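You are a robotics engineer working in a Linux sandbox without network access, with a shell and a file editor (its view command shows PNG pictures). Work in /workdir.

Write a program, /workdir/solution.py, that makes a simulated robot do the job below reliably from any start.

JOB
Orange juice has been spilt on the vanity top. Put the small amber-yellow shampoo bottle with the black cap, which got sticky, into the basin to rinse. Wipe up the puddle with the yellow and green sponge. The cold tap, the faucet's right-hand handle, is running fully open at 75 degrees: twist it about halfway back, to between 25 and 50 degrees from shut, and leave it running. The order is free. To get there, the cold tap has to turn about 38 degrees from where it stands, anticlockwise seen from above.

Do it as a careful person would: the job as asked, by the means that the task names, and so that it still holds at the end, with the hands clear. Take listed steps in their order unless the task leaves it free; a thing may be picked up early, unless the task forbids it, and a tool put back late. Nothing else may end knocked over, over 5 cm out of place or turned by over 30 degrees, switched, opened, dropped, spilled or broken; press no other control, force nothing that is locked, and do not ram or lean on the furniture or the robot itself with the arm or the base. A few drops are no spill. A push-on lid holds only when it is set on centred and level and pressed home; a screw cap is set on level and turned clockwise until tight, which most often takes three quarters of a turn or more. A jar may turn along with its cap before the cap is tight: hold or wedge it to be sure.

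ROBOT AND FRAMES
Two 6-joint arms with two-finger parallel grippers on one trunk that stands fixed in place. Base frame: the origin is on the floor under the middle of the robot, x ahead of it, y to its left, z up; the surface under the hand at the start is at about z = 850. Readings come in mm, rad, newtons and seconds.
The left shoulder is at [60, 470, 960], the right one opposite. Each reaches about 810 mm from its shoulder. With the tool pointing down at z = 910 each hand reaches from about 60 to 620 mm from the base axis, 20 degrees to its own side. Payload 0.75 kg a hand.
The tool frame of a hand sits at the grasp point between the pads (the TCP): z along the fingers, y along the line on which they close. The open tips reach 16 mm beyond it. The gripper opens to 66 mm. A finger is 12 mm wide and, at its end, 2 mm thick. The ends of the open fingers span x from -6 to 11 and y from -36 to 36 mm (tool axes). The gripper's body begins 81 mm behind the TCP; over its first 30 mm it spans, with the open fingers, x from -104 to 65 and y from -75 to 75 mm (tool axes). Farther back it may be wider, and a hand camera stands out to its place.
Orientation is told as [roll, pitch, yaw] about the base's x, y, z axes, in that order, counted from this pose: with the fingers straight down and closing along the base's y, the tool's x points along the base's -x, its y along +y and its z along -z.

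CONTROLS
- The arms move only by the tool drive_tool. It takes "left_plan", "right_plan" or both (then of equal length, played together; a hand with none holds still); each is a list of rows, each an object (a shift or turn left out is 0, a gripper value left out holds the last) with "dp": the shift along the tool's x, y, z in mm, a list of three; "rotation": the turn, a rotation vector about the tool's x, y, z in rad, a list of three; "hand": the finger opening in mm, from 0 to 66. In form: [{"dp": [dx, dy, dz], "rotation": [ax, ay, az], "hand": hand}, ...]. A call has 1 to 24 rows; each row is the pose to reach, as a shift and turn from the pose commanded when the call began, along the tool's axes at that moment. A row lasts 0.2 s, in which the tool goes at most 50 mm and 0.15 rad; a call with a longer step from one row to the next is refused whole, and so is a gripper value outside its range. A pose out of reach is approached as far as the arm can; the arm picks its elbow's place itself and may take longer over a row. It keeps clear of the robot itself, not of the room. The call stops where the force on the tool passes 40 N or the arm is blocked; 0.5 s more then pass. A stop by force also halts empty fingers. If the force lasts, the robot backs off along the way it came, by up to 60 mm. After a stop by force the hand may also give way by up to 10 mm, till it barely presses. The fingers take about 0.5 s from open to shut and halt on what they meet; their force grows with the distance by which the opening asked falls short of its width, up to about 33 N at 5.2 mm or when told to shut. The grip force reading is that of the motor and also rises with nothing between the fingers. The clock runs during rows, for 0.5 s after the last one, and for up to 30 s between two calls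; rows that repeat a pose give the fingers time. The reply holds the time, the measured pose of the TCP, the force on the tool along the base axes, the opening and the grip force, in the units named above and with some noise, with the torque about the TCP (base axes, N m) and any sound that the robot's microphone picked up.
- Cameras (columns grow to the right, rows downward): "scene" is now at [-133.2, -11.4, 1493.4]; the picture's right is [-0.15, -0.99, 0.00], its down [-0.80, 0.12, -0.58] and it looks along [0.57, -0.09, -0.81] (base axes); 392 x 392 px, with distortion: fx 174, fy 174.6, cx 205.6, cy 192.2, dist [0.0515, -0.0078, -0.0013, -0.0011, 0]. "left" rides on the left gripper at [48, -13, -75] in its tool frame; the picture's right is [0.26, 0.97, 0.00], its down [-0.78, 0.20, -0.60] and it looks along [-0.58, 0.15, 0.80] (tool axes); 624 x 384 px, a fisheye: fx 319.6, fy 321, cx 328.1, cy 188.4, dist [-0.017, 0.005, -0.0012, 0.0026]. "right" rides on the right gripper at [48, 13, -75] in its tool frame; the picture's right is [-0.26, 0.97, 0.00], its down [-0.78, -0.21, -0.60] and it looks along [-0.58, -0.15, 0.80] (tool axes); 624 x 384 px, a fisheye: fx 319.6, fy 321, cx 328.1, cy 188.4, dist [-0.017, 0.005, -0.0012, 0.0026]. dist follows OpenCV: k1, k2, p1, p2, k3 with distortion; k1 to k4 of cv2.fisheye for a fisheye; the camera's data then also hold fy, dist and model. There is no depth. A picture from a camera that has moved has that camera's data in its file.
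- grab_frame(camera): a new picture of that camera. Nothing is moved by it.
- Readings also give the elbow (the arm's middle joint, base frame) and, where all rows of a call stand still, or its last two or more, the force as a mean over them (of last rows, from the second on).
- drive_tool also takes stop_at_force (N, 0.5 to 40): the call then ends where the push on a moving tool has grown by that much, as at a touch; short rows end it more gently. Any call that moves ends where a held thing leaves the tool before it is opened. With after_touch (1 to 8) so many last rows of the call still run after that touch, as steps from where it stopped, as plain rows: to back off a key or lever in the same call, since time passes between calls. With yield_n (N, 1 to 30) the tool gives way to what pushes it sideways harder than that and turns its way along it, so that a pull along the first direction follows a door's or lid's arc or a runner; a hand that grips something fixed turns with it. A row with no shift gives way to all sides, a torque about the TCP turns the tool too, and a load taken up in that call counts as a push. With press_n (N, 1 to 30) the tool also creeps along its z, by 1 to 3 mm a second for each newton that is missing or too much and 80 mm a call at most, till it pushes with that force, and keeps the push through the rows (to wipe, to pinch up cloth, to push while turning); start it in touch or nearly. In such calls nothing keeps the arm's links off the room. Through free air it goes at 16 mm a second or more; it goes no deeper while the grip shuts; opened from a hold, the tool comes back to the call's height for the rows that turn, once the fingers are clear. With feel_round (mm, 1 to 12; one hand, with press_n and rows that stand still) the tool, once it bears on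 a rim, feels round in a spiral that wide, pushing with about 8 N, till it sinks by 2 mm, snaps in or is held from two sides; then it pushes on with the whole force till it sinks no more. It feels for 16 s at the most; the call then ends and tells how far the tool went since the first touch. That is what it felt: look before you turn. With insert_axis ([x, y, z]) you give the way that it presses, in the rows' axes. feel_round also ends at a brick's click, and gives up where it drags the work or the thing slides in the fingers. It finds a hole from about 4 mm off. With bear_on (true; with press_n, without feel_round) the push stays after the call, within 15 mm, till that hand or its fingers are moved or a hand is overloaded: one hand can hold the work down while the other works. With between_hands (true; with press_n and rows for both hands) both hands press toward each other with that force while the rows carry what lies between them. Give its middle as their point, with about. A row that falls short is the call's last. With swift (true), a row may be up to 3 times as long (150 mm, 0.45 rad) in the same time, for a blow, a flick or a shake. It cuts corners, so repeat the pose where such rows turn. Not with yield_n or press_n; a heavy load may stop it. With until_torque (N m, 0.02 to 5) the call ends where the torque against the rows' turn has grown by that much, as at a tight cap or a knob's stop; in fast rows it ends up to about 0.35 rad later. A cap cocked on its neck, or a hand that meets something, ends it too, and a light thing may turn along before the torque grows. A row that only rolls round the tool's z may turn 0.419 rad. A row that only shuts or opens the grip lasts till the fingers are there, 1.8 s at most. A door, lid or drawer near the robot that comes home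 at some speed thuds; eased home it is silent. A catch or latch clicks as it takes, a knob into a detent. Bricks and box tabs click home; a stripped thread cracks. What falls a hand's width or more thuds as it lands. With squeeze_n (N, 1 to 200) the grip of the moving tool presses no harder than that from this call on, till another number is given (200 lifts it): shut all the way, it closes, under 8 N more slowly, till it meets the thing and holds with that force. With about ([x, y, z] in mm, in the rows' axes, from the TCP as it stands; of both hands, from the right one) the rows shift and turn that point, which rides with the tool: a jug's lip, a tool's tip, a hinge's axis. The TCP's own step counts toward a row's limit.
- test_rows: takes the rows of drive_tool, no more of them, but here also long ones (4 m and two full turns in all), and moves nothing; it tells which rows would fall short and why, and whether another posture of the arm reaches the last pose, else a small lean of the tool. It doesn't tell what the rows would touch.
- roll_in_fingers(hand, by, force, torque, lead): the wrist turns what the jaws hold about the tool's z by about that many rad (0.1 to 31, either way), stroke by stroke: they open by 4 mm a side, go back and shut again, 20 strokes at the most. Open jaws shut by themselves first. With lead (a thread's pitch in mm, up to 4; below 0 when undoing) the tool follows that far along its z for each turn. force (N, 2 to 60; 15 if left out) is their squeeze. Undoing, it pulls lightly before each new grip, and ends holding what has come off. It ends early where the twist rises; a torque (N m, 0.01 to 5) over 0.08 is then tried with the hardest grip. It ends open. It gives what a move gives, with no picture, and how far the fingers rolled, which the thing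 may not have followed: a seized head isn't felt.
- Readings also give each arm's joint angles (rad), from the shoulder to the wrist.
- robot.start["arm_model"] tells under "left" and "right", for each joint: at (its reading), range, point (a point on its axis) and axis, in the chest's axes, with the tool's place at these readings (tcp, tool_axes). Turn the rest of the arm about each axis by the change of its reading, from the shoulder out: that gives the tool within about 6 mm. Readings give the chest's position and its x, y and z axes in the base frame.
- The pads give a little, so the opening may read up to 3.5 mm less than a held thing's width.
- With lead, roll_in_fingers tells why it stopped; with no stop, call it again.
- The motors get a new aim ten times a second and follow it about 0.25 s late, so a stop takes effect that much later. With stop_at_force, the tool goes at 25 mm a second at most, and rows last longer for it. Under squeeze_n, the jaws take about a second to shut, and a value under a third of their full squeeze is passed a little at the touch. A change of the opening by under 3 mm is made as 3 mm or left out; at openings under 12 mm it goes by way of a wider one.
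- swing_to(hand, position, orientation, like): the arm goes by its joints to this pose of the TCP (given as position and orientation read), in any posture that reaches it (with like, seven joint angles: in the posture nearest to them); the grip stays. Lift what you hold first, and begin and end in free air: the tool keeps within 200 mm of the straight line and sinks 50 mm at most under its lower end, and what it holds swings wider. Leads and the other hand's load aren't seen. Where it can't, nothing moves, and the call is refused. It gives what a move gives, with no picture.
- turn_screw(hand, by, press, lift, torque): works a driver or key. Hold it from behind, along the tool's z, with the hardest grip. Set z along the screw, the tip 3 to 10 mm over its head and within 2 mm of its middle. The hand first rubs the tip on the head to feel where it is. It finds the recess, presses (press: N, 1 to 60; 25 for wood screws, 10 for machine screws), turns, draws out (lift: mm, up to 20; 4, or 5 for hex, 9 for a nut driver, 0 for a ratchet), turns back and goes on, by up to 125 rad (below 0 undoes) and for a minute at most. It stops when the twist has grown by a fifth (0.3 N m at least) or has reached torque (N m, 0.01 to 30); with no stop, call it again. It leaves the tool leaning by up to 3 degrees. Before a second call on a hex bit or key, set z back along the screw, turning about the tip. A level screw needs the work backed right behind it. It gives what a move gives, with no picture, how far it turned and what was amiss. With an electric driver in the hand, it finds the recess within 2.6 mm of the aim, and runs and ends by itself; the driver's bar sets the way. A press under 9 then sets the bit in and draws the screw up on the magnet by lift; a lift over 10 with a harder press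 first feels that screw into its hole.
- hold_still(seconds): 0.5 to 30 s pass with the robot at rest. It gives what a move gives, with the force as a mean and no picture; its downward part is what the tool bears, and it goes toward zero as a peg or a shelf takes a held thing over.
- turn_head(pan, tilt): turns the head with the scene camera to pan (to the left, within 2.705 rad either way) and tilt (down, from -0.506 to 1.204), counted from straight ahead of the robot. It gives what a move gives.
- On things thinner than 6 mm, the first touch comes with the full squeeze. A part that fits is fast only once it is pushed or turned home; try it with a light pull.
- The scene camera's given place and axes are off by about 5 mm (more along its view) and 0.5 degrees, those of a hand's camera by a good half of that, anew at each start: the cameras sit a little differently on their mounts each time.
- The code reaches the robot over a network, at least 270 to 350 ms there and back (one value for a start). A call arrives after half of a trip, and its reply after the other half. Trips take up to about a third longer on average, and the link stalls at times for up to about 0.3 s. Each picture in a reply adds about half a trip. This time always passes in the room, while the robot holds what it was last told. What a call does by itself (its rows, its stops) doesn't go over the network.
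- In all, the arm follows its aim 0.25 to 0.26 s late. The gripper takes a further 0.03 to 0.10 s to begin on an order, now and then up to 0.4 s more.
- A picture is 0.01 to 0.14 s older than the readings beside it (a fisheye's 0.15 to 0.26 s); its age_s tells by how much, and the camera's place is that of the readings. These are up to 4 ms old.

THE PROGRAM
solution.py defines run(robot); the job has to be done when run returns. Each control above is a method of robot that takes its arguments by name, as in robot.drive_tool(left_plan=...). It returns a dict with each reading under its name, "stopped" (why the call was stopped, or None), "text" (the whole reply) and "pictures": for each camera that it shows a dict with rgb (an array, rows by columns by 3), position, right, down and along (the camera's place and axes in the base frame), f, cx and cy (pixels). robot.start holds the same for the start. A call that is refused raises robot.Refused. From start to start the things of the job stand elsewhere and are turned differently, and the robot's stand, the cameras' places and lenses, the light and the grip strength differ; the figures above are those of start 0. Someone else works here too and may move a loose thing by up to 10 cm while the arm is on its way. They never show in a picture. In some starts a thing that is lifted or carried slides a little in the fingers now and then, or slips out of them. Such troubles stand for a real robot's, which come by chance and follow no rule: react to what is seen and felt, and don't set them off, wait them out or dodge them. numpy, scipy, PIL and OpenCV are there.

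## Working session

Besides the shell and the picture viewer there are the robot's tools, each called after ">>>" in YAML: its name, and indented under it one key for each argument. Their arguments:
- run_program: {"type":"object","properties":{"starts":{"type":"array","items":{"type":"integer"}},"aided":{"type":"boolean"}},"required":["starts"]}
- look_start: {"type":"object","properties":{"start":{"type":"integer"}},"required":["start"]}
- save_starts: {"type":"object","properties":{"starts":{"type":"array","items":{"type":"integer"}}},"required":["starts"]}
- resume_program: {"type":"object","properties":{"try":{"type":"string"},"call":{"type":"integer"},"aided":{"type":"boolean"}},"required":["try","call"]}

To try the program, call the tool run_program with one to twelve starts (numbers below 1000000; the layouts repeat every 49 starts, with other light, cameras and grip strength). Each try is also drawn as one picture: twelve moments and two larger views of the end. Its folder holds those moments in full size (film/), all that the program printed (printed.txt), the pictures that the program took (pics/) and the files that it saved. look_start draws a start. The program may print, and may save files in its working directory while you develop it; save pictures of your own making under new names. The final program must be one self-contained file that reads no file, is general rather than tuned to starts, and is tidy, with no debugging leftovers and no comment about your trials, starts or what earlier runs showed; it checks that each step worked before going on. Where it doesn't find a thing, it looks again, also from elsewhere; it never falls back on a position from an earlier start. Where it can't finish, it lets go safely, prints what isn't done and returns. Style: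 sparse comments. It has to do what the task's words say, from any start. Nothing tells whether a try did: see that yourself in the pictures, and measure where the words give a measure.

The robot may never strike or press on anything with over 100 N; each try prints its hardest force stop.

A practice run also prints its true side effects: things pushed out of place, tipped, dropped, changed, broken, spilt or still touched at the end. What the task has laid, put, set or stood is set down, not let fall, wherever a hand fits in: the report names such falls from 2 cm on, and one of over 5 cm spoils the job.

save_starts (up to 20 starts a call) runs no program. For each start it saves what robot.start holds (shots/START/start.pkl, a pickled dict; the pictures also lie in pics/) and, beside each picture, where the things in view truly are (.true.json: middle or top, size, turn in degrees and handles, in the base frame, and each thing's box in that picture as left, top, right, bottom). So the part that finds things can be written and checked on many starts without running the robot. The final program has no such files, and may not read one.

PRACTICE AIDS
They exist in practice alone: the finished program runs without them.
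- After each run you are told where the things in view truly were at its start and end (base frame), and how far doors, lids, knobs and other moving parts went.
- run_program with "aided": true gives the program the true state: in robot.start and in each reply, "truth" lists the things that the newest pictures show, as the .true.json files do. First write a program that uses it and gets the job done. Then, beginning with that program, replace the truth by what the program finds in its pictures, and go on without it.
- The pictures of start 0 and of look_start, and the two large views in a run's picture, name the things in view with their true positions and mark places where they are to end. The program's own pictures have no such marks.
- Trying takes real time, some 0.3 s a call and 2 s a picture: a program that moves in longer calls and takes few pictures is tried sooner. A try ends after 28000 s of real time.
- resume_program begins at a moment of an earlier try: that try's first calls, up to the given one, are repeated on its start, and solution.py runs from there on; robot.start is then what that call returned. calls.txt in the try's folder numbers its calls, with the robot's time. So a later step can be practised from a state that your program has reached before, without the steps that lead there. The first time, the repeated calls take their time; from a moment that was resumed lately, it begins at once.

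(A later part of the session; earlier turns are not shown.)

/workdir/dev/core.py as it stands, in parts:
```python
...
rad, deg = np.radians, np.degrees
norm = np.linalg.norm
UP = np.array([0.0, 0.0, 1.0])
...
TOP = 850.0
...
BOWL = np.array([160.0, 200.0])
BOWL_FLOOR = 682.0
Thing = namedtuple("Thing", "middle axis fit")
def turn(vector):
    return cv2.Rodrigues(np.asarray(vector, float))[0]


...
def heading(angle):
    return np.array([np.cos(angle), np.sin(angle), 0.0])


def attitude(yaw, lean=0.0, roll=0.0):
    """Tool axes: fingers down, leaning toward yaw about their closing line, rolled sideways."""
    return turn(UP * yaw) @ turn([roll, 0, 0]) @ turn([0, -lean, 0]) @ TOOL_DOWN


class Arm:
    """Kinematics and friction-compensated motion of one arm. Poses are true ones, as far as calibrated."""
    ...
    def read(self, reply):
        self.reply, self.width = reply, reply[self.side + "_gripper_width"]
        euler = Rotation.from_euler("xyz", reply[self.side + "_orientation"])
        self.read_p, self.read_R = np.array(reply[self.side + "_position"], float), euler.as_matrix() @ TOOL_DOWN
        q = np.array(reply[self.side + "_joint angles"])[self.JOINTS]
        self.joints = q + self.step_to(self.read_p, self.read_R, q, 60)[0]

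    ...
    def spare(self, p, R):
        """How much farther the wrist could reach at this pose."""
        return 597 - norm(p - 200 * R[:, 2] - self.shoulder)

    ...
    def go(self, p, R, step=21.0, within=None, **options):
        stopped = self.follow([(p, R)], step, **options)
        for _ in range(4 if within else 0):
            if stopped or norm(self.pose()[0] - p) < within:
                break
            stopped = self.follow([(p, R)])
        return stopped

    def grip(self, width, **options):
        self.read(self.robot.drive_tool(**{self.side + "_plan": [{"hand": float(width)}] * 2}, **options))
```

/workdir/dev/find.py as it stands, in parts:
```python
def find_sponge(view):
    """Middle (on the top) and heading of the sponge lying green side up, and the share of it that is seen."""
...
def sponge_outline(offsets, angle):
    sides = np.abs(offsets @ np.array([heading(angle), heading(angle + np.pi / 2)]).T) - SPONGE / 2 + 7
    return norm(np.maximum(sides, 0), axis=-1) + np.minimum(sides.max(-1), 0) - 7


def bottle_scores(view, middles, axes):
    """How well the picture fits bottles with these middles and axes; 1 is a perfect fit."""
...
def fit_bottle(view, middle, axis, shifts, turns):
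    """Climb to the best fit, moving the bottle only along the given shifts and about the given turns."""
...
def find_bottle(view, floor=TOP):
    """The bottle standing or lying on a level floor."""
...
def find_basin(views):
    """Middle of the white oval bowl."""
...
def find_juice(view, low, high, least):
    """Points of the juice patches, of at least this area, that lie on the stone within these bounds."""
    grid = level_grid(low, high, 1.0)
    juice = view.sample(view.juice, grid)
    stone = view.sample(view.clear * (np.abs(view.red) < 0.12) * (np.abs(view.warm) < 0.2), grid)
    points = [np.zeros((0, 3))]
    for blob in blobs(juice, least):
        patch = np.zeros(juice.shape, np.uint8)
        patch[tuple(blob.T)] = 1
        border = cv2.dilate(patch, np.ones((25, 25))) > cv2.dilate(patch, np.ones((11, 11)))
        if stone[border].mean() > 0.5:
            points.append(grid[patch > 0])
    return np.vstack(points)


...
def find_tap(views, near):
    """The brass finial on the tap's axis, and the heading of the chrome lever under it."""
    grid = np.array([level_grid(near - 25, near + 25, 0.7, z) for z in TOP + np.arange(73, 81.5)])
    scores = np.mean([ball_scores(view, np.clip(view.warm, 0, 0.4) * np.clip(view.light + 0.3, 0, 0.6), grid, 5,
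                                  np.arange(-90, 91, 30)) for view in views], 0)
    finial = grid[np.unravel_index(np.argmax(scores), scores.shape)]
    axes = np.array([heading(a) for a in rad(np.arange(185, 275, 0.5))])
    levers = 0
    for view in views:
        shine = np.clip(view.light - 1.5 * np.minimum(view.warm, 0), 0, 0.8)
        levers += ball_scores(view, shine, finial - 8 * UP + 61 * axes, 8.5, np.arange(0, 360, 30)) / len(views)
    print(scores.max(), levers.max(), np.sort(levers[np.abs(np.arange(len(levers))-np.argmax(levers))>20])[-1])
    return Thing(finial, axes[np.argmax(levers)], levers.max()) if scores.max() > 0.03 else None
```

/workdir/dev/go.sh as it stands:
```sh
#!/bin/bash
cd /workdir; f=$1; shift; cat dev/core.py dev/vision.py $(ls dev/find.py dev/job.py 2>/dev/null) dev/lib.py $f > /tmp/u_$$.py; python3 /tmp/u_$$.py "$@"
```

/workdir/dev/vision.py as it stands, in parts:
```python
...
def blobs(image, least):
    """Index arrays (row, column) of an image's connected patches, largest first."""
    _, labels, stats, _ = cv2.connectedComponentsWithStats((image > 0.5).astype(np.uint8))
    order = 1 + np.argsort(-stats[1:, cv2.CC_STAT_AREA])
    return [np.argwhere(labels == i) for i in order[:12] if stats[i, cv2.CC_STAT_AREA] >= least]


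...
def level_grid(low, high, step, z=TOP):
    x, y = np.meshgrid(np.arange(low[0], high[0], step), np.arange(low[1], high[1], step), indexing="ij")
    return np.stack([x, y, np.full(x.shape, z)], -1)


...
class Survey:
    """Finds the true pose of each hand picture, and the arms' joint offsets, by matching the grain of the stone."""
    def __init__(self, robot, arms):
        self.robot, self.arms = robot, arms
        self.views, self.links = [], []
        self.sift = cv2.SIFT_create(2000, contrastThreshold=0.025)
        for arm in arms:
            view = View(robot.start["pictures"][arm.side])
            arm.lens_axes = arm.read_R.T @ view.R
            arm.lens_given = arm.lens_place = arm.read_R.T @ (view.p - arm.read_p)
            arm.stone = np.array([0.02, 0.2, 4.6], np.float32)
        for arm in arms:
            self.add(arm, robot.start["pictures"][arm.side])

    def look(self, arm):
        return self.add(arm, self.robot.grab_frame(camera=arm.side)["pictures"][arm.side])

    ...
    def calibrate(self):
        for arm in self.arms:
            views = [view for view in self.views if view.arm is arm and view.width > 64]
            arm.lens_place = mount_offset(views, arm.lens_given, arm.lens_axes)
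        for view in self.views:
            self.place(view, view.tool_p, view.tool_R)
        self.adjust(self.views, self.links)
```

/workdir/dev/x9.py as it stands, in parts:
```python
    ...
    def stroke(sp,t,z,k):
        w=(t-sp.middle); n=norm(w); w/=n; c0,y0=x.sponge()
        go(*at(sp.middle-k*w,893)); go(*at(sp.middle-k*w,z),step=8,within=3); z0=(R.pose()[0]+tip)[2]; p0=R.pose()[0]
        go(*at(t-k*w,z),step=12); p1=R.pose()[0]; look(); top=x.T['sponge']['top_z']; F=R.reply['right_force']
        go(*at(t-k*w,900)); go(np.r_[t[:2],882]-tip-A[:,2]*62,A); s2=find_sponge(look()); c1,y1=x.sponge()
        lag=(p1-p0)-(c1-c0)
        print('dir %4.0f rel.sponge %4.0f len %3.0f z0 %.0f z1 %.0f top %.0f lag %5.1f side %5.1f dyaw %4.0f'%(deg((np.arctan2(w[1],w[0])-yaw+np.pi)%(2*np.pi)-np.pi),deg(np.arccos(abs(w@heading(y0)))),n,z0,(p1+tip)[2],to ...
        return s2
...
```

```bash
cd /workdir; python3 - <<'E'
s=open('dev/find.py').read()
s=s.replace("    print(scores.max(), levers.max(), np.sort(levers[np.abs(np.arange(len(levers))-np.argmax(levers))>20])[-1])\n","")
s=s.replace("if scores.max() > 0.03 else None","if scores.max() > 0.03 and levers.max() > 0.2 else None")
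s=s.replace('''    """Points of the juice patches, of at least this area, that lie on the stone within these bounds."""''','''    """The juice patches of at least this area on the stone within these bounds, as arrays of points."""''')
s=s.replace("    points = [np.zeros((0, 3))]\n    for blob in blobs(juice","    patches = []\n    for blob in blobs(juice")
s=s.replace("            points.append(grid[patch > 0])\n    return np.vstack(points)","            patches.append(grid[patch > 0])\n    return patches")
s=s.replace("np.arange(73, 81.5)","np.arange(75, 80.5)")
open('dev/find.py','w').write(s)
E
cat > dev/job.py <<'E'


CRUISE = 1010.0
SIGN = {"left": 1.0, "right": -1.0}
TIPS = np.array([2.5, 0.0, 16.0])
LEFT_TIP = np.array([2.5, 33.0, 16.0])


class Failed(Exception):
    pass


def bearing(vector):
    return np.arctan2(vector[1], vector[0])


def level(point, z):
    return np.r_[point[:2], z]


def reach(arm, point, tool_point, least=0, swing=0):
    """The least leaning pose, heading away from the shoulder, that brings a point of the tool to this point."""
    for lean in range(least, 59, 2):
        R = attitude(bearing(point - arm.shoulder) + rad(swing), rad(lean))
        if arm.spare(point - R @ tool_point, R) > 20:
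            break
    return point - R @ tool_point, R


def in_reach(arm, p, R):
    while arm.spare(p, R) < 12 and norm((p - arm.shoulder)[:2]) > 200:
        p = p - 3 * heading(bearing(p - arm.shoulder))
    return p, R


def move(arm, p, R, **options):
    for _ in range(3):
        stopped = arm.go(p, R, **options)
        if not stopped:
            return
    raise Failed(f"the {arm.side} arm was stopped: {stopped}")


def travel(arm, p, R, **options):
    """Move to a pose, over the things on the top unless it is close by."""
    at, axes = arm.pose()
    if norm((p - at)[:2]) > 70:
        route = [in_reach(arm, level(point, CRUISE), turned) for point, turned in ((at, axes), (p, R))
                 if point[2] < CRUISE - 15]
        for pose in route:
            move(arm, *pose)
    move(arm, p, R, **options)


def foot(bottle):
    """Height of the bottle's lowest point."""
    upright = abs(bottle.axis[2])
    return bottle.middle[2] - 44 * upright - 15 * np.sqrt(max(0.0, 1 - upright ** 2))


class Job:
    def __init__(self, robot):
        self.robot = robot
        self.left, self.right = self.arms = Arm(robot, "left"), Arm(robot, "right")
        self.survey = Survey(robot, self.arms)
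        self.look = self.survey.look
        self.basin = None

    def gaze(self, arm, point, distance=250, swing=0):
        sight = np.array([-0.338, 0.133 * SIGN[arm.side], 0.932])
        travel(arm, *reach(arm, point, arm.lens_place + distance * sight, swing=swing))
        return self.look(arm)

    def park(self, arm):
        side = SIGN[arm.side]
        travel(arm, np.array([330, 330 * side, 1060]), attitude(rad(-10 * side)))

    def search(self, finder, places):
        """Look at one place after another till the finder sees its thing."""
        for place in places:
            arm = self.left if place[1] > self.basin[1] - 150 else self.right
            if self.arms[arm is self.left].pose()[0][1] * SIGN[arm.side] > -250:
                self.park(self.arms[arm is self.left])
            found = finder(self.gaze(arm, level(place, TOP)))
            if found is not None:
                return found
        return None

    def around(self, point=None):
        """Places to look at: first round a point, then all over the top."""
        near = [] if point is None else [point + [0, y, 0] for y in (0, -60, 60)]
        return near + [self.basin + [x, y, 0] for y in (-350, -500, -230) for x in (-110, 40)]

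    def get_bearings(self):
        left, right = self.arms
        for arm, p, yaw in ((right, [330, -330, 1060], 20), (left, [330, 220, 1060], 0),
                            (right, [380, -200, 1060], 0), (left, [450, 150, 1050], 0)):
            move(arm, np.array(p, float), attitude(rad(yaw)))
            self.look(arm)
        self.survey.calibrate()
        views = [view for view in self.survey.views if view.arm is left]
        for place in ([450, 350, TOP], [600, 250, TOP], None):
            self.basin = find_basin(views[-3:])
            if self.basin is not None:
                return
            if place:
                views.append(self.gaze(left, np.array(place), 330))
        raise Failed("the basin was not found")

    def measure_tap(self, near):
        for swings in ((0, 0, 25), (12, -8, 18)):
            views = [self.gaze(self.left, near + [-20, -10, -10], distance, swing)
                     for distance, swing in zip((300, 220, 240), swings)]
            tap = find_tap(views, near)
            if tap:
                return tap, 270 - deg(bearing(tap.axis)) % 360
        raise Failed("the cold tap was not found")

    def push_lever(self, finial, start, end):
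        """Sweep the left fingertip round the tap between two headings; tells the heading that it got to."""
        arm = self.left

        def pose(angle, back=0.0):
            tip = finial + 53 * heading(rad(angle)) - 12 * UP
            for yaw in range(10, -21, -1):
                R = attitude(rad(yaw), rad(64))
                if arm.spare(tip - R @ LEFT_TIP, R) > 18:
                    break
            return tip - R @ LEFT_TIP - back * R[:, 2], R

        p, R = pose(start, 70)
        move(arm, p + 30 * UP, R)
        move(arm, *pose(start, 35), within=3)
        self.look(arm)
        if not arm.go(*pose(start), step=10, within=2):
            for angle in np.linspace(start, end, int((end - start) / 10) + 2)[1:]:
                if arm.go(*pose(angle), step=4):
                    break
        p, R = arm.pose()
        reached = deg(bearing(p + R @ LEFT_TIP - finial)) % 360
        start = max(start, reached - 16)
        move(arm, *pose(start), step=6)
        p, R = pose(start, 70)
        move(arm, p + 30 * UP, R)
        return reached

    def turn_tap(self):
        self.park(self.right)
        tap, angle = self.measure_tap(self.basin + [232, -53, 77])
        lead = 10.0
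        for _ in range(4):
            if angle < 45:
                break
            before = angle
            reached = self.push_lever(tap.middle, 270 - angle - 17, 270 - 39 - lead)
            tap, angle = self.measure_tap(tap.middle)
            lead = np.clip(270 - angle - reached, -5, 20) if angle < before - 3 else lead - 4
        if not 26 < angle < 49:
            raise Failed(f"the tap stands at about {angle:.0f} degrees")

    def bottle_in(self, view):
        """The bottle on the top or in the basin."""
        found = [find_bottle(view, floor) for floor in (TOP, BOWL_FLOOR)]
        found = [bottle for bottle, low in zip(found, (False, True))
                 if bottle and bottle.fit > 0.6 and self.over_bowl(bottle.middle) == low]
        return max(found, key=lambda bottle: bottle.fit, default=None)

    def over_bowl(self, point, margin=0.0):
        return norm((point - self.basin)[:2] / (BOWL + margin)) < 1

    def locate_bottle(self, near=None):
        places = self.around(near) + [self.basin]
        bottle = self.search(self.bottle_in, places)
        if not bottle:
            raise Failed("the bottle was not found")
        return bottle

    def grasp_pose(self, arm, bottle, lean):
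        outward = bearing(bottle.middle - arm.shoulder)
        if bottle.axis[2] > 0.7:
            yaw = outward if arm is self.right else rad(-90 if bottle.middle[2] < TOP else -60)
            R = attitude(yaw, rad(lean))
            return bottle.middle + 3 * UP - 2.5 * R[:, 0], R
        facing = outward if arm is self.right else rad(-60)
        yaw = facing + (bearing(bottle.axis) - facing + np.pi / 2) % np.pi - np.pi / 2
        R = turn(rad(lean) * heading(outward - np.pi / 2)) @ attitude(yaw)
        return bottle.middle - 6 * bottle.axis + UP * (4 + 28 * abs(R[2, 1])) - 2.5 * R[:, 0], R

    def pick(self, arm, bottle, lean):
        """Grip the bottle; tells where it was last seen and whether it is held."""
        for _ in range(4):
            p, R = self.grasp_pose(arm, bottle, lean)
            if arm.spare(p, R) < 12:
                return bottle, False
            travel(arm, *in_reach(arm, p - 75 * R[:, 2], R), within=3)
            expected, bottle = bottle, self.bottle_in(self.look(arm))
            if not bottle:
                return expected, False
            if norm(bottle.middle - expected.middle) < 8 and bottle.axis @ expected.axis > 0.95:
                break
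        else:
            return bottle, False
        p, R = self.grasp_pose(arm, bottle, lean)
        if not arm.go(p, R, step=10, within=3):
            arm.grip(0, squeeze_n=15)
            if 24 < arm.width < 36:
                p, R = arm.pose()
                self.grip_on = Thing(R.T @ (bottle.middle - p), R.T @ bottle.axis, bottle.fit)
                return bottle, True
        self.let_go(arm)
        return bottle, False

    def held(self, arm):
        """The bottle as it now sits in the fingers, or None if it is gone."""
        view = self.look(arm)
        if arm.width < 18:
            return None
        p, R = arm.pose()
        middle, axis = p + R @ self.grip_on.middle, R @ self.grip_on.axis
        fits = [fit_bottle(view, middle - slid * UP, turn(R[:, 1] * tilt) @ axis, R.T[[0, 2]], R.T[[1]])
                for slid in (0, 16) for tilt in (0, -0.4, 0.4)]
        best = max(fits, key=lambda fit: fit.fit)
        if best.fit < max(0.45, bottle_scores(view, middle[None], axis)[0] + 0.05):
            return Thing(middle, axis, 0.0)
        self.grip_on = Thing(R.T @ (best.middle - p), R.T @ best.axis, best.fit)
        return best

    def carry(self, arm, spot, R):
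        """Take the held bottle to a spot, stand or lay it there by touch, and let go."""
        p, axes = arm.pose()
        over = p[2] + 50
        if p[2] > TOP:
            arm.go(*in_reach(arm, p + 50 * UP, axes))
            if self.held(arm):
                arm.go(*in_reach(arm, level(spot - R @ self.grip_on.middle, over), R))
        gap = 40.0
        for _ in range(8):
            bottle = self.held(arm)
            if not bottle:
                break
            if gap > 0 and abs((R @ self.grip_on.axis)[2]) > 0.7:
                tilt = np.cross(R @ self.grip_on.axis, UP) @ R[:, 1]
                R = turn(R[:, 1] * np.clip(tilt, -0.25, 0.25) * (gap > 20)) @ R
            offset = Thing(R @ self.grip_on.middle, R @ self.grip_on.axis, 0)
            p = level(spot - offset.middle, spot[2] - foot(offset))
            if gap > 0:
                arm.go(p + gap * UP, R, within=3)
                gap -= 26
            elif foot(bottle) < spot[2] + 3 and gap < -12:
                break
            else:
                arm.go(p - 7 * UP, R, step=2.2, stop_at_force=4)
                gap -= 1
        self.let_go(arm)

    def let_go(self, arm):
        if arm.width < 60:
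            arm.grip(min(66, arm.width + 12))
            arm.grip(66)
        p, R = arm.pose()
        back = p - 70 * R[:, 2]
        move(arm, *in_reach(arm, back, R))
        if back[2] < TOP + 90:
            move(arm, *in_reach(arm, level(back, TOP + 110), R))

    def handover_spot(self):
        """A place on the top, between the basin and the sponge, that both hands reach."""
        sponge = next(filter(None, map(find_sponge, self.survey.views[:-7:-1])), None)
        spots = level_grid(self.basin + [-195, -260, 0], self.basin + [-100, -120, 0], 5).reshape(-1, 3)
        spots = spots[[not self.over_bowl(spot, 45) for spot in spots]]
        room = np.minimum(555 - norm((spots - self.left.shoulder)[:, :2], axis=1),
                          690 - norm((spots - self.right.shoulder)[:, :2], axis=1))
        if sponge:
            room = np.minimum(room, sponge_outline(spots - sponge.middle, bearing(sponge.axis)) - 15)
        return spots[np.argmax(room)]

    def rinse_bottle(self):
        left, right = self.arms
        self.park(left)
        seen = [bottle for bottle in map(self.bottle_in, self.survey.views[:6]) if bottle]
        bottle = self.locate_bottle(max(seen, key=lambda bottle: bottle.fit).middle if seen else None)
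        for _ in range(10):
            if bottle.middle[2] < TOP:
                return
            if left.spare(*self.grasp_pose(left, bottle, 0)) > 22:
                arm, lean, spot = left, 0, level(self.basin + [-5, 50, 0], BOWL_FLOOR)
            else:
                arm, spot = right, self.handover_spot()
                ends = bottle, bottle._replace(middle=level(spot, bottle.middle[2]))
                for lean in range(20 if bottle.axis[2] > 0.7 else 0, 46, 2):
                    if all(right.spare(*self.grasp_pose(right, end, lean)) > 25 for end in ends):
                        break
            self.park(self.arms[arm is left])
            bottle, holding = self.pick(arm, bottle, lean)
            near = bottle.middle
            if holding:
                R = arm.pose()[1]
                if arm is left:
                    R = attitude(rad(-90))
                else:
                    R = turn(UP * (bearing(spot - arm.shoulder) - bearing(near - arm.shoulder))) @ R
                self.carry(arm, spot, R)
                near = spot
            bottle = self.bottle_in(self.look(arm)) or self.locate_bottle(near)
        raise Failed("the bottle could not be moved into the basin")

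    def sponge_pose(self, point, z):
        R = reach(self.right, level(point, TOP + 22), TIPS, 28)[1]
        return level(point, z) - R @ TIPS, R

    def hover(self, middle):
        """Hold the fingers just off the sponge, following it if it has been moved; tells where it is."""
        arm = self.right
        for _ in range(5):
            p, R = self.sponge_pose(middle, TOP + 34)
            travel(arm, p - 62 * R[:, 2], R)
            sponge = find_sponge(self.look(arm)) or self.search(find_sponge, self.around(middle))
            if not sponge:
                break
            if norm(sponge.middle - middle) < 30 and norm(arm.pose()[0] - p) < 80:
                return sponge
            middle = sponge.middle
        raise Failed("the sponge was not found")

    def slide(self, sponge, goal):
        """Press on the sponge and rub it along the top to a goal, taking a new hold for each stroke."""
        arm = self.right
        for _ in range(8):
            way = goal - sponge.middle
            length = norm(way)
            way = way / max(length, 1e-6)
            start = sponge.middle - 12 * way
            end = start + way * length / np.ceil(length / 135)
            R = min((self.sponge_pose(point, TOP)[1] for point in (start, end)), key=lambda R: -R[2, 2])

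            def pose(point, z):
                turned = attitude(bearing(point - arm.shoulder), np.arccos(-R[2, 2]))
                return level(point, TOP + z) - turned @ TIPS, turned

            move(arm, *pose(start, 44))
            move(arm, *pose(start, 23), step=8, within=3)
            move(arm, *pose(end, 23), step=12)
            move(arm, *pose(end, 50))
            sponge = self.hover(end + 12 * way)
            if norm(goal - sponge.middle) < max(25, 0.3 * min(length, 135)):
                return sponge
        raise Failed("the sponge does not follow the hand")

    def rub_over(self, sponge, juice):
        """Wipe in lanes along the sponge, from the near side of the juice to the far one."""
        along = sponge.axis * np.sign(sponge.axis @ (juice.mean(0) - sponge.middle) + 1e-6)
        across = np.cross(UP, along)
        across *= np.sign(across @ (juice.mean(0) - sponge.middle) + 1e-6)
        u, v = juice @ along, juice @ across
        ends = u.min() - 22, u.max() + 22
        first = min(v.min() - 14, v.mean())
        lanes = np.linspace(first, max(v.max() - 12, v.mean()), int((np.ptp(v) + 2) / 15) + 2)
        for k, lane in enumerate(np.r_[lanes[0], lanes, lanes[-1]]):
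            sponge = self.slide(sponge, ends[k % 2] * along + lane * across + TOP * UP)
        return sponge

    def wipe(self):
        arm = self.right
        self.park(self.left)
        low, high = self.basin + [-220, -750, 0], self.basin + [240, -150, 0]

        def puddle(view):
            return next(iter(find_juice(view, low, high, 400)), None)

        seen = [patch for patch in map(puddle, self.survey.views[:6]) if patch is not None]
        juice = self.search(puddle, self.around(max(seen, key=len).mean(0) if seen else None))
        if juice is None:
            raise Failed("the puddle was not found")
        middle = juice.mean(0)
        seen = next(filter(None, map(find_sponge, self.survey.views[::-1])), None)
        sponge = seen or self.search(find_sponge, self.around())
        if not sponge:
            raise Failed("the sponge was not found")
        home = None
        for _ in range(4):
            arm.grip(24, squeeze_n=200)
            sponge = self.hover(sponge.middle)
            if home is None:
                away = sponge.middle - middle
                home = middle + away * max(1, 125 / norm(away))
            sponge = self.slide(self.rub_over(sponge, juice), home)
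            arm.grip(66)
            views = [self.gaze(arm, middle, 220, swing) for swing in (0, -15)]
            left_over = [patch for view in views for patch in find_juice(view, middle - 130, middle + 130, 12)]
            if not left_over:
                return
            juice = np.vstack(left_over)
        raise Failed("some juice is still there")


def run(robot):
    job = Job(robot)
    steps = (("turning the cold tap down", job.turn_tap), ("putting the bottle into the basin", job.rinse_bottle),
             ("wiping up the juice", job.wipe))
    try:
        job.get_bearings()
    except (Failed, robot.Refused) as error:
        print("Nothing is done:", error)
        return
    for name, step in steps:
        try:
            step()
        except (Failed, robot.Refused) as error:
            print(f"Not done: {name}: {error}")
            for arm in job.arms:
                if arm.pose()[0][2] < CRUISE:
                    job.let_go(arm)
    for arm in job.arms:
        job.park(arm)
E
cat > dev/trace.py <<'E'

np.set_printoptions(precision=1,suppress=True,linewidth=220)
import time as _time
_T={}; _R=[None]
def _fmt(x):
    if isinstance(x,Arm): return x.side[0].upper()
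    if isinstance(x,Thing): return 'T(%s %s %.2f)'%(x.middle,np.array2string(x.axis,precision=2),x.fit)
    if isinstance(x,View): return 'view(m%d p%s res%s)'%(x.matched,x.tool_p,x.arm.shift)
    if isinstance(x,np.ndarray):
        if x.shape==(3,3): return 'R(yaw%.0f lean%.0f)'%(deg(np.arctan2(-x[1,0],-x[0,0])),deg(np.arccos(-x[2,2])))
        return str(x) if x.size<7 else 'arr%s~%s'%(x.shape,x.mean(0))
    if isinstance(x,(tuple,list)): return '('+' '.join(map(_fmt,x))+')'
    if isinstance(x,(float,np.floating)): return '%.1f'%x
    return str(x) if isinstance(x,(int,str,bool,type(None))) else ''
def _clock(): return '[%3d %5.1f]'%(len(_R[0].log)-1,_R[0].clock)
def _truth(*names):
    return ' '.join('%s=%s'%(n[:6],{k:_T[n][k] for k in('centre','tilt','now','top_z') if k in _T[n]}) for n in names if n in _T)
def _wrap(cls,name,extra=lambda *a:''):
    f=getattr(cls,name)
    def g(self,*a,**k):
        o=f(self,*a,**k); print(_clock(),name,_fmt(a),'->',_fmt(o),extra(self,*a)); return o
    setattr(cls,name,g)
_B='small shampoo bottle'
_wrap(Job,'get_bearings',lambda s:str(s.basin)+str([deg(a.offset) for a in s.arms]))
_wrap(Job,'measure_tap',lambda *a:_truth('cold tap'))
for _n in('push_lever','handover_spot','let_go'): _wrap(Job,_n)
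for _n in('pick','carry','locate_bottle','bottle_in'): _wrap(Job,_n,lambda *a:_truth(_B))
_wrap(Job,'held',lambda s,a:'w%.1f F%s grip%s '%(a.width,a.reply[a.side+'_force'],_fmt(s.grip_on))+_truth(_B))
_wrap(Job,'hover',lambda *a:_truth('sponge'))
_wrap(Job,'rub_over')
_drive=Arm.drive
def _d(self,aims,**k):
    o=_drive(self,aims,**k)
    if o: print(_clock(),'   STOP',self.side,o[:70],self.pose()[0],self.reply[self.side+'_force'],'spare %.0f'%self.spare(*self.pose()))
    return o
Arm.drive=_d
_fj=find_juice
def find_juice(v,*a):
    o=_fj(v,*a); print(_clock(),'   juice',_fmt(o)); return o
_add=Survey.add
def _a(self,arm,pic):
    v=_add(self,arm,pic)
    if not v.matched and len(self.views)>2: print(_clock(),'   unmatched view',arm.side,v.tool_p)
    return v
Survey.add=_a

import pickle as _pickle
class _Proxy:
    def __init__(s, robot):
        s._r=robot; s.start=robot.start; s.Refused=robot.Refused; s.log=[('start',robot.start,{})]; s.clock=0; s.note(robot.start)
    def note(s,r):
        s.clock=r.get('clock',s.clock); t=r.get('truth',[])
        if isinstance(t,dict): t=t.get('things',t)
        for x in t: _T[x['name']]=x
    def __getattr__(s, name):
        f=getattr(s._r,name)
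        def g(**k):
            o=f(**k); s.log.append((name,o,k)); s.note(o); return o
        return g
_inner=run
def run(robot):
    p=_R[0]=_Proxy(robot); t=_time.process_time()
    try: _inner(p)
    finally:
        print(_clock(),'END cpu %.0f'%(_time.process_time()-t)); _pickle.dump(p.log,open('log.pkl','wb'))
E
cat > dev/mk.sh <<'E'
#!/bin/bash
cd /workdir; cat dev/core.py dev/vision.py dev/find.py dev/job.py $1 > solution.py; python3 -c "import ast;ast.parse(open('solution.py').read())"; wc -l solution.py
E
chmod +x dev/mk.sh; dev/mk.sh dev/trace.py
```

```text
1015 solution.py
```

>>> run_program:
  starts: [0]
  aided: true

```text
start 0: the program crashed; ended at 0 s after 0 calls; force stops 0; side effects: sponge was laid on the spill, not wiped over it; picture: runs/017_start0/film.png
truly, at the start (base frame, mm): small shampoo bottle middle [477.0, -236.0, 893.0], turned 89.0 degrees; basin top [513.0, 220.0, 682.0], turned -90.0 degrees; sponge middle [608.0, -70.0, 866.0]; cold tap middle [720.0, 160.0, 915.0], turned to 75.0 degrees (shut 0.0, open 75.0); lid middle [477.0, -236.0, 932.0], turned 89.0 degrees
truly, at the end (base frame, mm): small shampoo bottle middle [477.0, -236.0, 893.0], turned 89.0 degrees; basin top [513.0, 220.0, 682.0], turned -90.0 degrees; sponge middle [608.0, -70.0, 866.0]; cold tap middle [720.0, 160.0, 915.0], turned to 75.0 degrees (shut 0.0, open 75.0); lid middle [477.0, -236.0, 932.0], turned 89.0 degrees
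truly, parts that move: cold tap turns from 0 (shut) to 75 (open) degrees: 75 at the start, 75 to 75 on the way, 75 at the end
[  0   0.0] END cpu 0
Traceback (most recent call last):
  File "solution.py", line 1013, in run
    try: _inner(p)
         ~~~~~~^^^
  File "solution.py", line 933, in run
    job = Job(robot)
  File "solution.py", line 601, in __init__
    self.survey = Survey(robot, self.arms)
                  ~~~~~~^^^^^^^^^^^^^^^^^^
  File "solution.py", line 278, in __init__
    self.add(arm, robot.start["pictures"][arm.side])
    ~~~~~~~~^^^^^^^^^^^^^^^^^^^^^^^^^^^^^^^^^^^^^^^^
  File "solution.py", line 992, in _a
    v=_add(self,arm,pic)
  File "solution.py", line 297, in add
    self.adjust(*((self.views, self.links) if len(self.views) < 8 else ([view], links)))
    ~~~~~~~~~~~^^^^^^^^^^^^^^^^^^^^^^^^^^^^^^^^^^^^^^^^^^^^^^^^^^^^^^^^^^^^^^^^^^^^^^^^^
  File "solution.py", line 353, in adjust
    slot = {id(part): np.arange(6 * i, 6 * i + 6) for i, part in enumerate(views + self.arms)}
                                                                           ~~~~~~^~~~~~~~~~~
TypeError: can only concatenate list (not "tuple") to list
```

```bash
cd /workdir; sed -i 's/self.robot, self.arms = robot, arms$/self.robot, self.arms = robot, list(arms)/' dev/vision.py; grep -n "list(arms)" dev/vision.py; wc -l dev/{core,vision,find,job,trace}.py; dev/mk.sh dev/trace.py
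```

```text
123:        self.robot, self.arms = robot, list(arms)
  146 dev/core.py
  248 dev/vision.py
  142 dev/find.py
  414 dev/job.py
   65 dev/trace.py
 1015 total
1015 solution.py
```

>>> run_program:
  starts: [0]
  aided: true

```text
start 0: the program ran to its end; ended at 323 s after 206 calls; force stops 0; side effects: none; picture: runs/018_start0/film.png
truly, at the start (base frame, mm): small shampoo bottle middle [477.0, -236.0, 893.0], turned 89.0 degrees; basin top [513.0, 220.0, 682.0], turned -90.0 degrees; sponge middle [608.0, -70.0, 866.0]; cold tap middle [720.0, 160.0, 915.0], turned to 75.0 degrees (shut 0.0, open 75.0); lid middle [477.0, -236.0, 932.0], turned 89.0 degrees
truly, at the end (base frame, mm): small shampoo bottle middle [503.0, 262.0, 725.0], turned 95.0 degrees; basin top [513.0, 220.0, 682.0], turned -90.0 degrees; sponge middle [602.0, -74.0, 866.0]; cold tap middle [727.0, 148.0, 915.0], turned to 43.0 degrees (shut 0.0, open 75.0); lid middle [503.0, 262.0, 764.0], turned 95.0 degrees; drain stopper middle [513.0, 220.0, 694.0], slid to 0.0 (shut 0.0, open 10.0); hot tap middle [745.0, 304.0, 915.0], turned to 0.0 degrees (shut 0.0, open 75.0)
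truly, parts that move: cold tap turns from 0 (shut) to 75 (open) degrees: 75 at the start, 43 to 75 on the way, 43 at the end; drain stopper slides from 0 (shut) to 10 (open) mm: 0 at the start, 0 to 0 on the way, 0 at the end; sanitiser pump slides from 0 (shut) to 13 (open) mm: -0 at the start, -0 to -0 on the way, -0 at the end; drain knob slides from 0 (shut) to 30 (open) mm: -0 at the start, -0 to -0 on the way, -0 at the end; hot tap turns from 0 (shut) to 75 (open) degrees: 0 at the start, 0 to 0 on the way, 0 at the end
3.0, 262.0, 725.0], 'tilt': 0}
[114 180.9] bottle_in (view(m1 p[ 463.3  218.8 1010.8] res[-0.   0.2 -0. ])) -> None small ={'centre': [503.0, 262.0, 725.0], 'tilt': 0}
Not done: putting the bottle into the basin: the bottle was not found
[115 184.4]    juice ()
[115 184.4]    juice (arr(4080, 3)~[ 552.1 -197.3  850. ])
[115 184.4]    juice (arr(952, 3)~[ 563.3 -219.5  850. ] arr(711, 3)~[ 538.8 -172.9  850. ])
[115 184.4]    juice ()
[115 184.4]    juice (arr(4105, 3)~[ 552.  -197.3  850. ])
[115 184.4]    juice (arr(3810, 3)~[ 551.6 -197.5  850. ])
[117 187.6]    juice (arr(4011, 3)~[ 552.5 -196.1  850. ])
[121 193.9] hover ([608.6 -65.5 850. ]) -> T([608.2 -65.6 850. ] [0.15 0.99 0.  ] 0.97) sponge={'centre': [608.0, -70.0, 866.0], 'top_z': 882.0}
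[128 203.9] hover ([ 611.4 -147.4  850. ]) -> T([ 610.6 -156.   850. ] [0.27 0.96 0.  ] 0.93) sponge={'centre': [610.0, -161.0, 866.0], 'top_z': 882.0}
[136 216.0] hover ([ 592.9 -266.2  850. ]) -> T([ 589.2 -273.9  850. ] [0.43 0.9  0.  ] 0.92) sponge={'centre': [587.0, -279.0, 866.0], 'top_z': 882.0}
[144 227.9] hover ([ 598.9 -145.4  850. ]) -> T([ 586.4 -139.9  850. ] [0.25 0.97 0.  ] 0.92) sponge={'centre': [585.0, -145.0, 866.0], 'top_z': 882.0}
[152 239.6] hover ([ 567.9 -262.3  850. ]) -> T([ 564.  -270.1  850. ] [0.42 0.91 0.  ] 0.91) sponge={'centre': [562.0, -275.0, 866.0], 'top_z': 882.0}
[159 250.4] hover ([ 573.9 -141.5  850. ]) -> T([ 563.9 -137.1  850. ] [0.23 0.97 0.  ] 0.92) sponge={'centre': [563.0, -142.0, 866.0], 'top_z': 882.0}
[167 262.2] hover ([ 542.8 -258.4  850. ]) -> T([ 538.3 -265.1  850. ] [0.4  0.92 0.  ] 0.89) sponge={'centre': [536.0, -270.0, 866.0], 'top_z': 882.0}
[174 273.2] hover ([ 548.8 -137.6  850. ]) -> T([ 537.5 -133.5  850. ] [0.2  0.98 0.  ] 0.91) sponge={'centre': [536.0, -138.0, 866.0], 'top_z': 882.0}
[182 284.9] hover ([ 517.8 -254.5  850. ]) -> T([ 514.  -258.8  850. ] [0.38 0.92 0.  ] 0.89) sponge={'centre': [512.0, -264.0, 866.0], 'top_z': 882.0}
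[189 295.3] hover ([ 536.3 -135.7  850. ]) -> T([ 525.9 -132.2  850. ] [0.21 0.98 0.  ] 0.91) sponge={'centre': [525.0, -136.0, 866.0], 'top_z': 882.0}
[189 295.3] rub_over (T([608.2 -65.6 850. ] [0.15 0.99 0.  ] 0.97) arr(4011, 3)~[ 552.5 -196.1  850. ]) -> T([ 525.9 -132.2  850. ] [0.21 0.98 0.  ] 0.91) 
[196 306.0] hover ([608.2 -65.6 850. ]) -> T([602.1 -69.6 850. ] [0.22 0.98 0.  ] 0.93) sponge={'centre': [602.0, -74.0, 866.0], 'top_z': 882.0}
[203 316.2]    juice ()
[203 316.2]    juice ()
[206 322.7] END cpu 29
```

```bash
cd /workdir; head -c 7000 runs/018_start0/printed.txt | cut -c1-260; ls runs/018_start0/pics/*.png | xargs -n1 basename | tr '\n' ' '
```

```text
[  8  11.9] get_bearings () -> None [508. 216. 850.][array([-2.1, -0.5,  0.7,  4.2,  0.1,  0.1]), array([-1.7, -0.6,  0.7,  5.4, -1.8, -0.7])]
[ 15  22.7] measure_tap ([740. 163. 927.]) -> (T([740.9 170.9 926. ] [-0.96 -0.27  0.  ] 0.50) 74.5) cold t={'centre': [720.0, 160.0, 915.0], 'now': 75.0}
[ 27  40.8] push_lever ([740.9 170.9 926. ] 178.5 221.0) -> 221.5 
[ 34  50.3] measure_tap ([740.9 170.9 926. ]) -> (T([741.8 169.7 926. ] [-0.69 -0.73  0.  ] 0.48) 43.5) cold t={'centre': [727.0, 148.0, 915.0], 'now': 43.0}
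[ 35  55.3] bottle_in (view(m1 p[ 264.7  117.2 1099.6] res[-0.5  0.3  0.3])) -> None small ={'centre': [477.0, -236.0, 893.0], 'tilt': 0}
[ 35  55.3] bottle_in (view(m1 p[ 321.4 -137.8 1034.5] res[-0.3  0.4 -0.3])) -> T([ 480.6 -232.8  894. ] [0. 0. 1.] 0.95) small ={'centre': [477.0, -236.0, 893.0], 'tilt': 0}
[ 35  55.3] bottle_in (view(m1 p[ 331.3 -328.2 1055.2] res[-0.3  0.4 -0.3])) -> T([ 480.8 -230.6  894. ] [0. 0. 1.] 0.88) small ={'centre': [477.0, -236.0, 893.0], 'tilt': 0}
[ 35  55.3] bottle_in (view(m1 p[ 324.8  215.7 1062.8] res[-0.5  0.3  0.3])) -> None small ={'centre': [477.0, -236.0, 893.0], 'tilt': 0}
[ 35  55.3] bottle_in (view(m1 p[ 380.4 -203.  1057.1] res[-0.3  0.4 -0.3])) -> T([ 481.5 -233.3  894. ] [0. 0. 1.] 0.90) small ={'centre': [477.0, -236.0, 893.0], 'tilt': 0}
[ 35  55.3] bottle_in (view(m1 p[ 443.3  148.  1049.8] res[-0.5  0.3  0.3])) -> None small ={'centre': [477.0, -236.0, 893.0], 'tilt': 0}
[ 37  58.2] bottle_in (view(m1 p[ 437.  -234.2 1004.5] res[-0.3  0.9 -0.5])) -> T([ 481.7 -231.3  894. ] [0. 0. 1.] 0.85) small ={'centre': [477.0, -236.0, 893.0], 'tilt': 0}
[ 37  58.2] locate_bottle ([ 480.6 -232.8  894. ]) -> T([ 481.7 -231.3  894. ] [0. 0. 1.] 0.85) small ={'centre': [477.0, -236.0, 893.0], 'tilt': 0}
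[ 37  58.2] handover_spot () -> [313.  76. 850.] 
[ 40  62.0] bottle_in (view(m1 p[ 461.9 -241.2  966.6] res[-0.2  1.1 -0.4])) -> T([ 481.4 -230.9  894. ] [0. 0. 1.] 0.96) small ={'centre': [477.0, -236.0, 893.0], 'tilt': 0}
[ 43  69.5] pick (R T([ 481.7 -231.3  894. ] [0. 0. 1.] 0.85) 20) -> (T([ 481.4 -230.9  894. ] [0. 0. 1.] 0.96) True) small ={'centre': [476.0, -234.0, 893.0], 'tilt': 0}
[ 45  71.0] held (R) -> T([ 481.8 -230.1  939.4] [0.05 0.03 1.  ] 0.80) w30.5 F[-0.4, -0.3, -9.8] gripT([ 1.4 -1.8  2.4] [-0.39  0.   -0.92] 0.80) small ={'centre': [475.0, -235.0, 939.0], 'tilt': 0}
[ 47  76.3] held (R) -> T([314.4  74.9 938.6] [0.04 0.12 0.99] 0.85) w30.5 F[-9.0, -24.2, -4.5] gripT([-1.1 -1.6 12. ] [-0.45  0.   -0.89] 0.85) small ={'centre': [308.0, 66.0, 946.0], 'tilt': 1}
[ 50  79.4] held (R) -> T([314.5  75.5 934.2] [-0. -0.  1.] 0.00) w30.5 F[10.0, 25.3, -0.3] gripT([-1.1 -1.6 12. ] [-0.45  0.   -0.89] 0.85) small ={'centre': [307.0, 66.0, 940.0], 'tilt': 8}
[ 53  82.5] held (R) -> T([313.2  76.3 907.9] [-0.01  0.    1.  ] 0.00) w30.5 F[1.7, 0.2, 3.1] gripT([-1.1 -1.6 12. ] [-0.45  0.   -0.89] 0.85) small ={'centre': [306.0, 67.0, 914.0], 'tilt': 8}
[ 54  85.1]    STOP right stopped in row 5 (right hand): the force on the tool changed by as muc [307.6  70.9 908.8] [-1.0, -3.5, -2.4] spare 76
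[ 55  85.1] held (R) -> T([311.   74.3 898. ] [-0.03 -0.06  1.  ] 0.84) w30.5 F[-1.0, -3.5, -2.4] gripT([ 1.1 -1.6 11.8] [-0.39  0.   -0.92] 0.84) small ={'centre': [305.0, 67.0, 905.0], 'tilt': 7}
[ 56  87.0]    STOP right stopped in row 2 (right hand): the force on the tool changed by as muc [307.6  70.  909. ] [0.8, 0.7, 1.0] spare 76
[ 57  87.0] held (R) -> T([310.8  73.2 898.1] [-0.03 -0.06  1.  ] 0.00) w30.5 F[0.8, 0.7, 1.0] gripT([ 1.1 -1.6 11.8] [-0.39  0.   -0.92] 0.84) small ={'centre': [305.0, 65.0, 905.0], 'tilt': 7}
[ 58  88.9]    STOP right stopped in row 2 (right hand): the force on the tool changed by as muc [307.8  69.9 909.3] [-3.1, -9.6, -1.7] spare 76
[ 59  88.9] held (R) -> T([311.1  73.1 898.3] [-0.03 -0.06  1.  ] 0.00) w30.5 F[-3.1, -9.6, -1.7] gripT([ 1.1 -1.6 11.8] [-0.39  0.   -0.92] 0.84) small ={'centre': [305.0, 65.0, 905.0], 'tilt': 7}
[ 60  90.9]    STOP right stopped in row 2 (right hand): the force on the tool changed by as muc [306.8  70.1 909.7] [-4.0, -10.9, -2.6] spare 75
[ 61  90.9] held (R) -> T([310.2  73.1 898.4] [-0.02 -0.06  1.  ] 0.00) w30.5 F[-4.0, -10.9, -2.6] gripT([ 1.1 -1.6 11.8] [-0.39  0.   -0.92] 0.84) small ={'centre': [304.0, 65.0, 906.0], 'tilt': 7}
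[ 62  93.0]    STOP right stopped in row 3 (right hand): the force on the tool changed by as muc [307.6  71.8 910.5] [1.3, 2.1, -0.7] spare 76
[ 63  93.0] held (R) -> T([310.8  75.2 899.5] [-0.03 -0.07  1.  ] 0.00) w30.5 F[1.3, 2.1, -0.7] gripT([ 1.1 -1.6 11.8] [-0.39  0.   -0.92] 0.84) small ={'centre': [305.0, 67.0, 906.0], 'tilt': 7}
[ 64  95.1]    STOP right stopped in row 2 (right hand): the force on the tool changed by as muc [307.5  71.9 910.5] [-1.2, -4.3, -2.6] spare 76
[ 67  99.7] let_go (R) -> None 
[ 67  99.7] carry (R [313.  76. 850.] R(yaw65 lean20)) -> None small ={'centre': [307.0, 73.0, 893.0], 'tilt': 0}
[ 68  99.7] bottle_in (view(m1 p[293.3  43.4 978.8] res[-0.6 -1.6  0.6])) -> T([308.3  74.7 894. ] [0. 0. 1.] 0.95) small ={'centre': [307.0, 73.0, 893.0], 'tilt': 0}
[ 73 111.0] bottle_in (view(m1 p[312.2  72.  972.3] res[1.  0.4 0. ])) -> T([309.3  71.9 894. ] [0. 0. 1.] 0.89) small ={'centre': [307.0, 73.0, 893.0], 'tilt': 0}
[ 75 117.3] pick (L T([308.3  74.7 894. ] [0. 0. 1.] 0.95) 0) -> (T([309.3  71.9 894. ] [0. 0. 1.] 0.89) True) small ={'centre': [305.0, 71.0, 893.0], 'tilt': 1}
[ 77 118.8] held (L) -> T([309.5  70.7 936.3] [ 0.05 -0.08  1.  ] 0.76) w30.2 F[-0.4, 1.2, -8.7] gripT([1.2 2.1 5.1] [-0.09 -0.   -1.  ] 0.76) small ={'centre': [304.0, 72.0, 940.0], 'tilt': 1}
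[ 79 123.3] held (L) -> T([503.2 265.9 940.4] [ 0.   -0.08  1.  ] 0.00) w30.2 F[-17.4, 8.4, -4.9] gripT([1.2 2.1 5.1] [-0.09 -0.   -1.  ] 0.76) small ={'centre': [503.0, 270.0, 944.0], 'tilt': 1}
[ 82 128.0]    unmatched view left [500.4 265.9 769.3]
[ 82 128.0] held (L) -> T([502.5 268.2 764.9] [0.   0.03 1.  ] 0.49) w30.2 F[7.1, -3.8, 0.9] gripT([2.7 2.1 4.1] [-0.06 -0.   -1.  ] 0.49) small ={'centre': [501.0, 270.0, 764.0], 'tilt': 5}
[ 84 129.8]    unmatched view left [500.3 263.8 744.4]
[ 84 129.8] held (L) -> T([502.4 266.1 740. ] [-0.    0.02  1.  ] 0.00) w30.2 F[-12.8, 6.8, 4.3] gripT([2.7 2.1 4.1] [-0.06 -0.   -1.  ] 0.49) small ={'centre': [502.0, 266.0, 740.0], 'tilt': 5}
[ 85 133.2]    STOP left stopped in row 10 (left hand): the force on the tool changed by as muc [501.9 263.5 729.4] [-8.6, 3.8, 1.4] spare 116
[ 86 133.2]    unmatched view left [501.9 263.5 729.4]
[ 86 133.2] held (L) -> T([504.  265.8 725.1] [-0.01  0.02  1.  ] 0.00) w30.2 F[-8.6, 3.8, 1.4] gripT([2.7 2.1 4.1] [-0.06 -0.   -1.  ] 0.49) small ={'centre': [503.0, 266.0, 726.0], 'tilt': 5}
[ 90 140.8] let_go (L) -> None 
[ 90 140.8] carry (L [503. 266. 682.] R(yaw-90 lean0)) -> None small ={'centre': [503.0, 262.0, 725.0], 'tilt': 0}
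[ 91 140.8] bottle_in (view(m1 p[498.7 268.4 961. ] res[-0.1 -0.9 -0. ])) -> None small ={'centre': [503.0, 262.0, 725.
000_left.png 000_right.png 000_scene.png 002_right.png 005_left.png 007_right.png 010_left.png 014_left.png 016_left.png 019_left.png 024_left.png 037_left.png 040_left.png 042_left.png 046_right.png 050_right.png 056_right.png 059_right.png 062_right.png 066_right.png 068_right.png 071_right.png 073_right.png 075_right.png 078_right.png 084_right.png 090_left.png 095_left.png 098_left.png 101_left.png 104_left.png 106_left.png 112_left.png 115_left.png 117_left.png 119_left.png 122_right.png 124_right.png 126_right.png 129_right.png 131_right.png 135_right.png 139_left.png 143_right.png 147_right.png 155_right.png 164_right.png 173_right.png 182_right.png 190_right.png 199_right.png 207_right.png 216_right.png 223_right.png 231_right.png 236_right.png 238_right.png 
```

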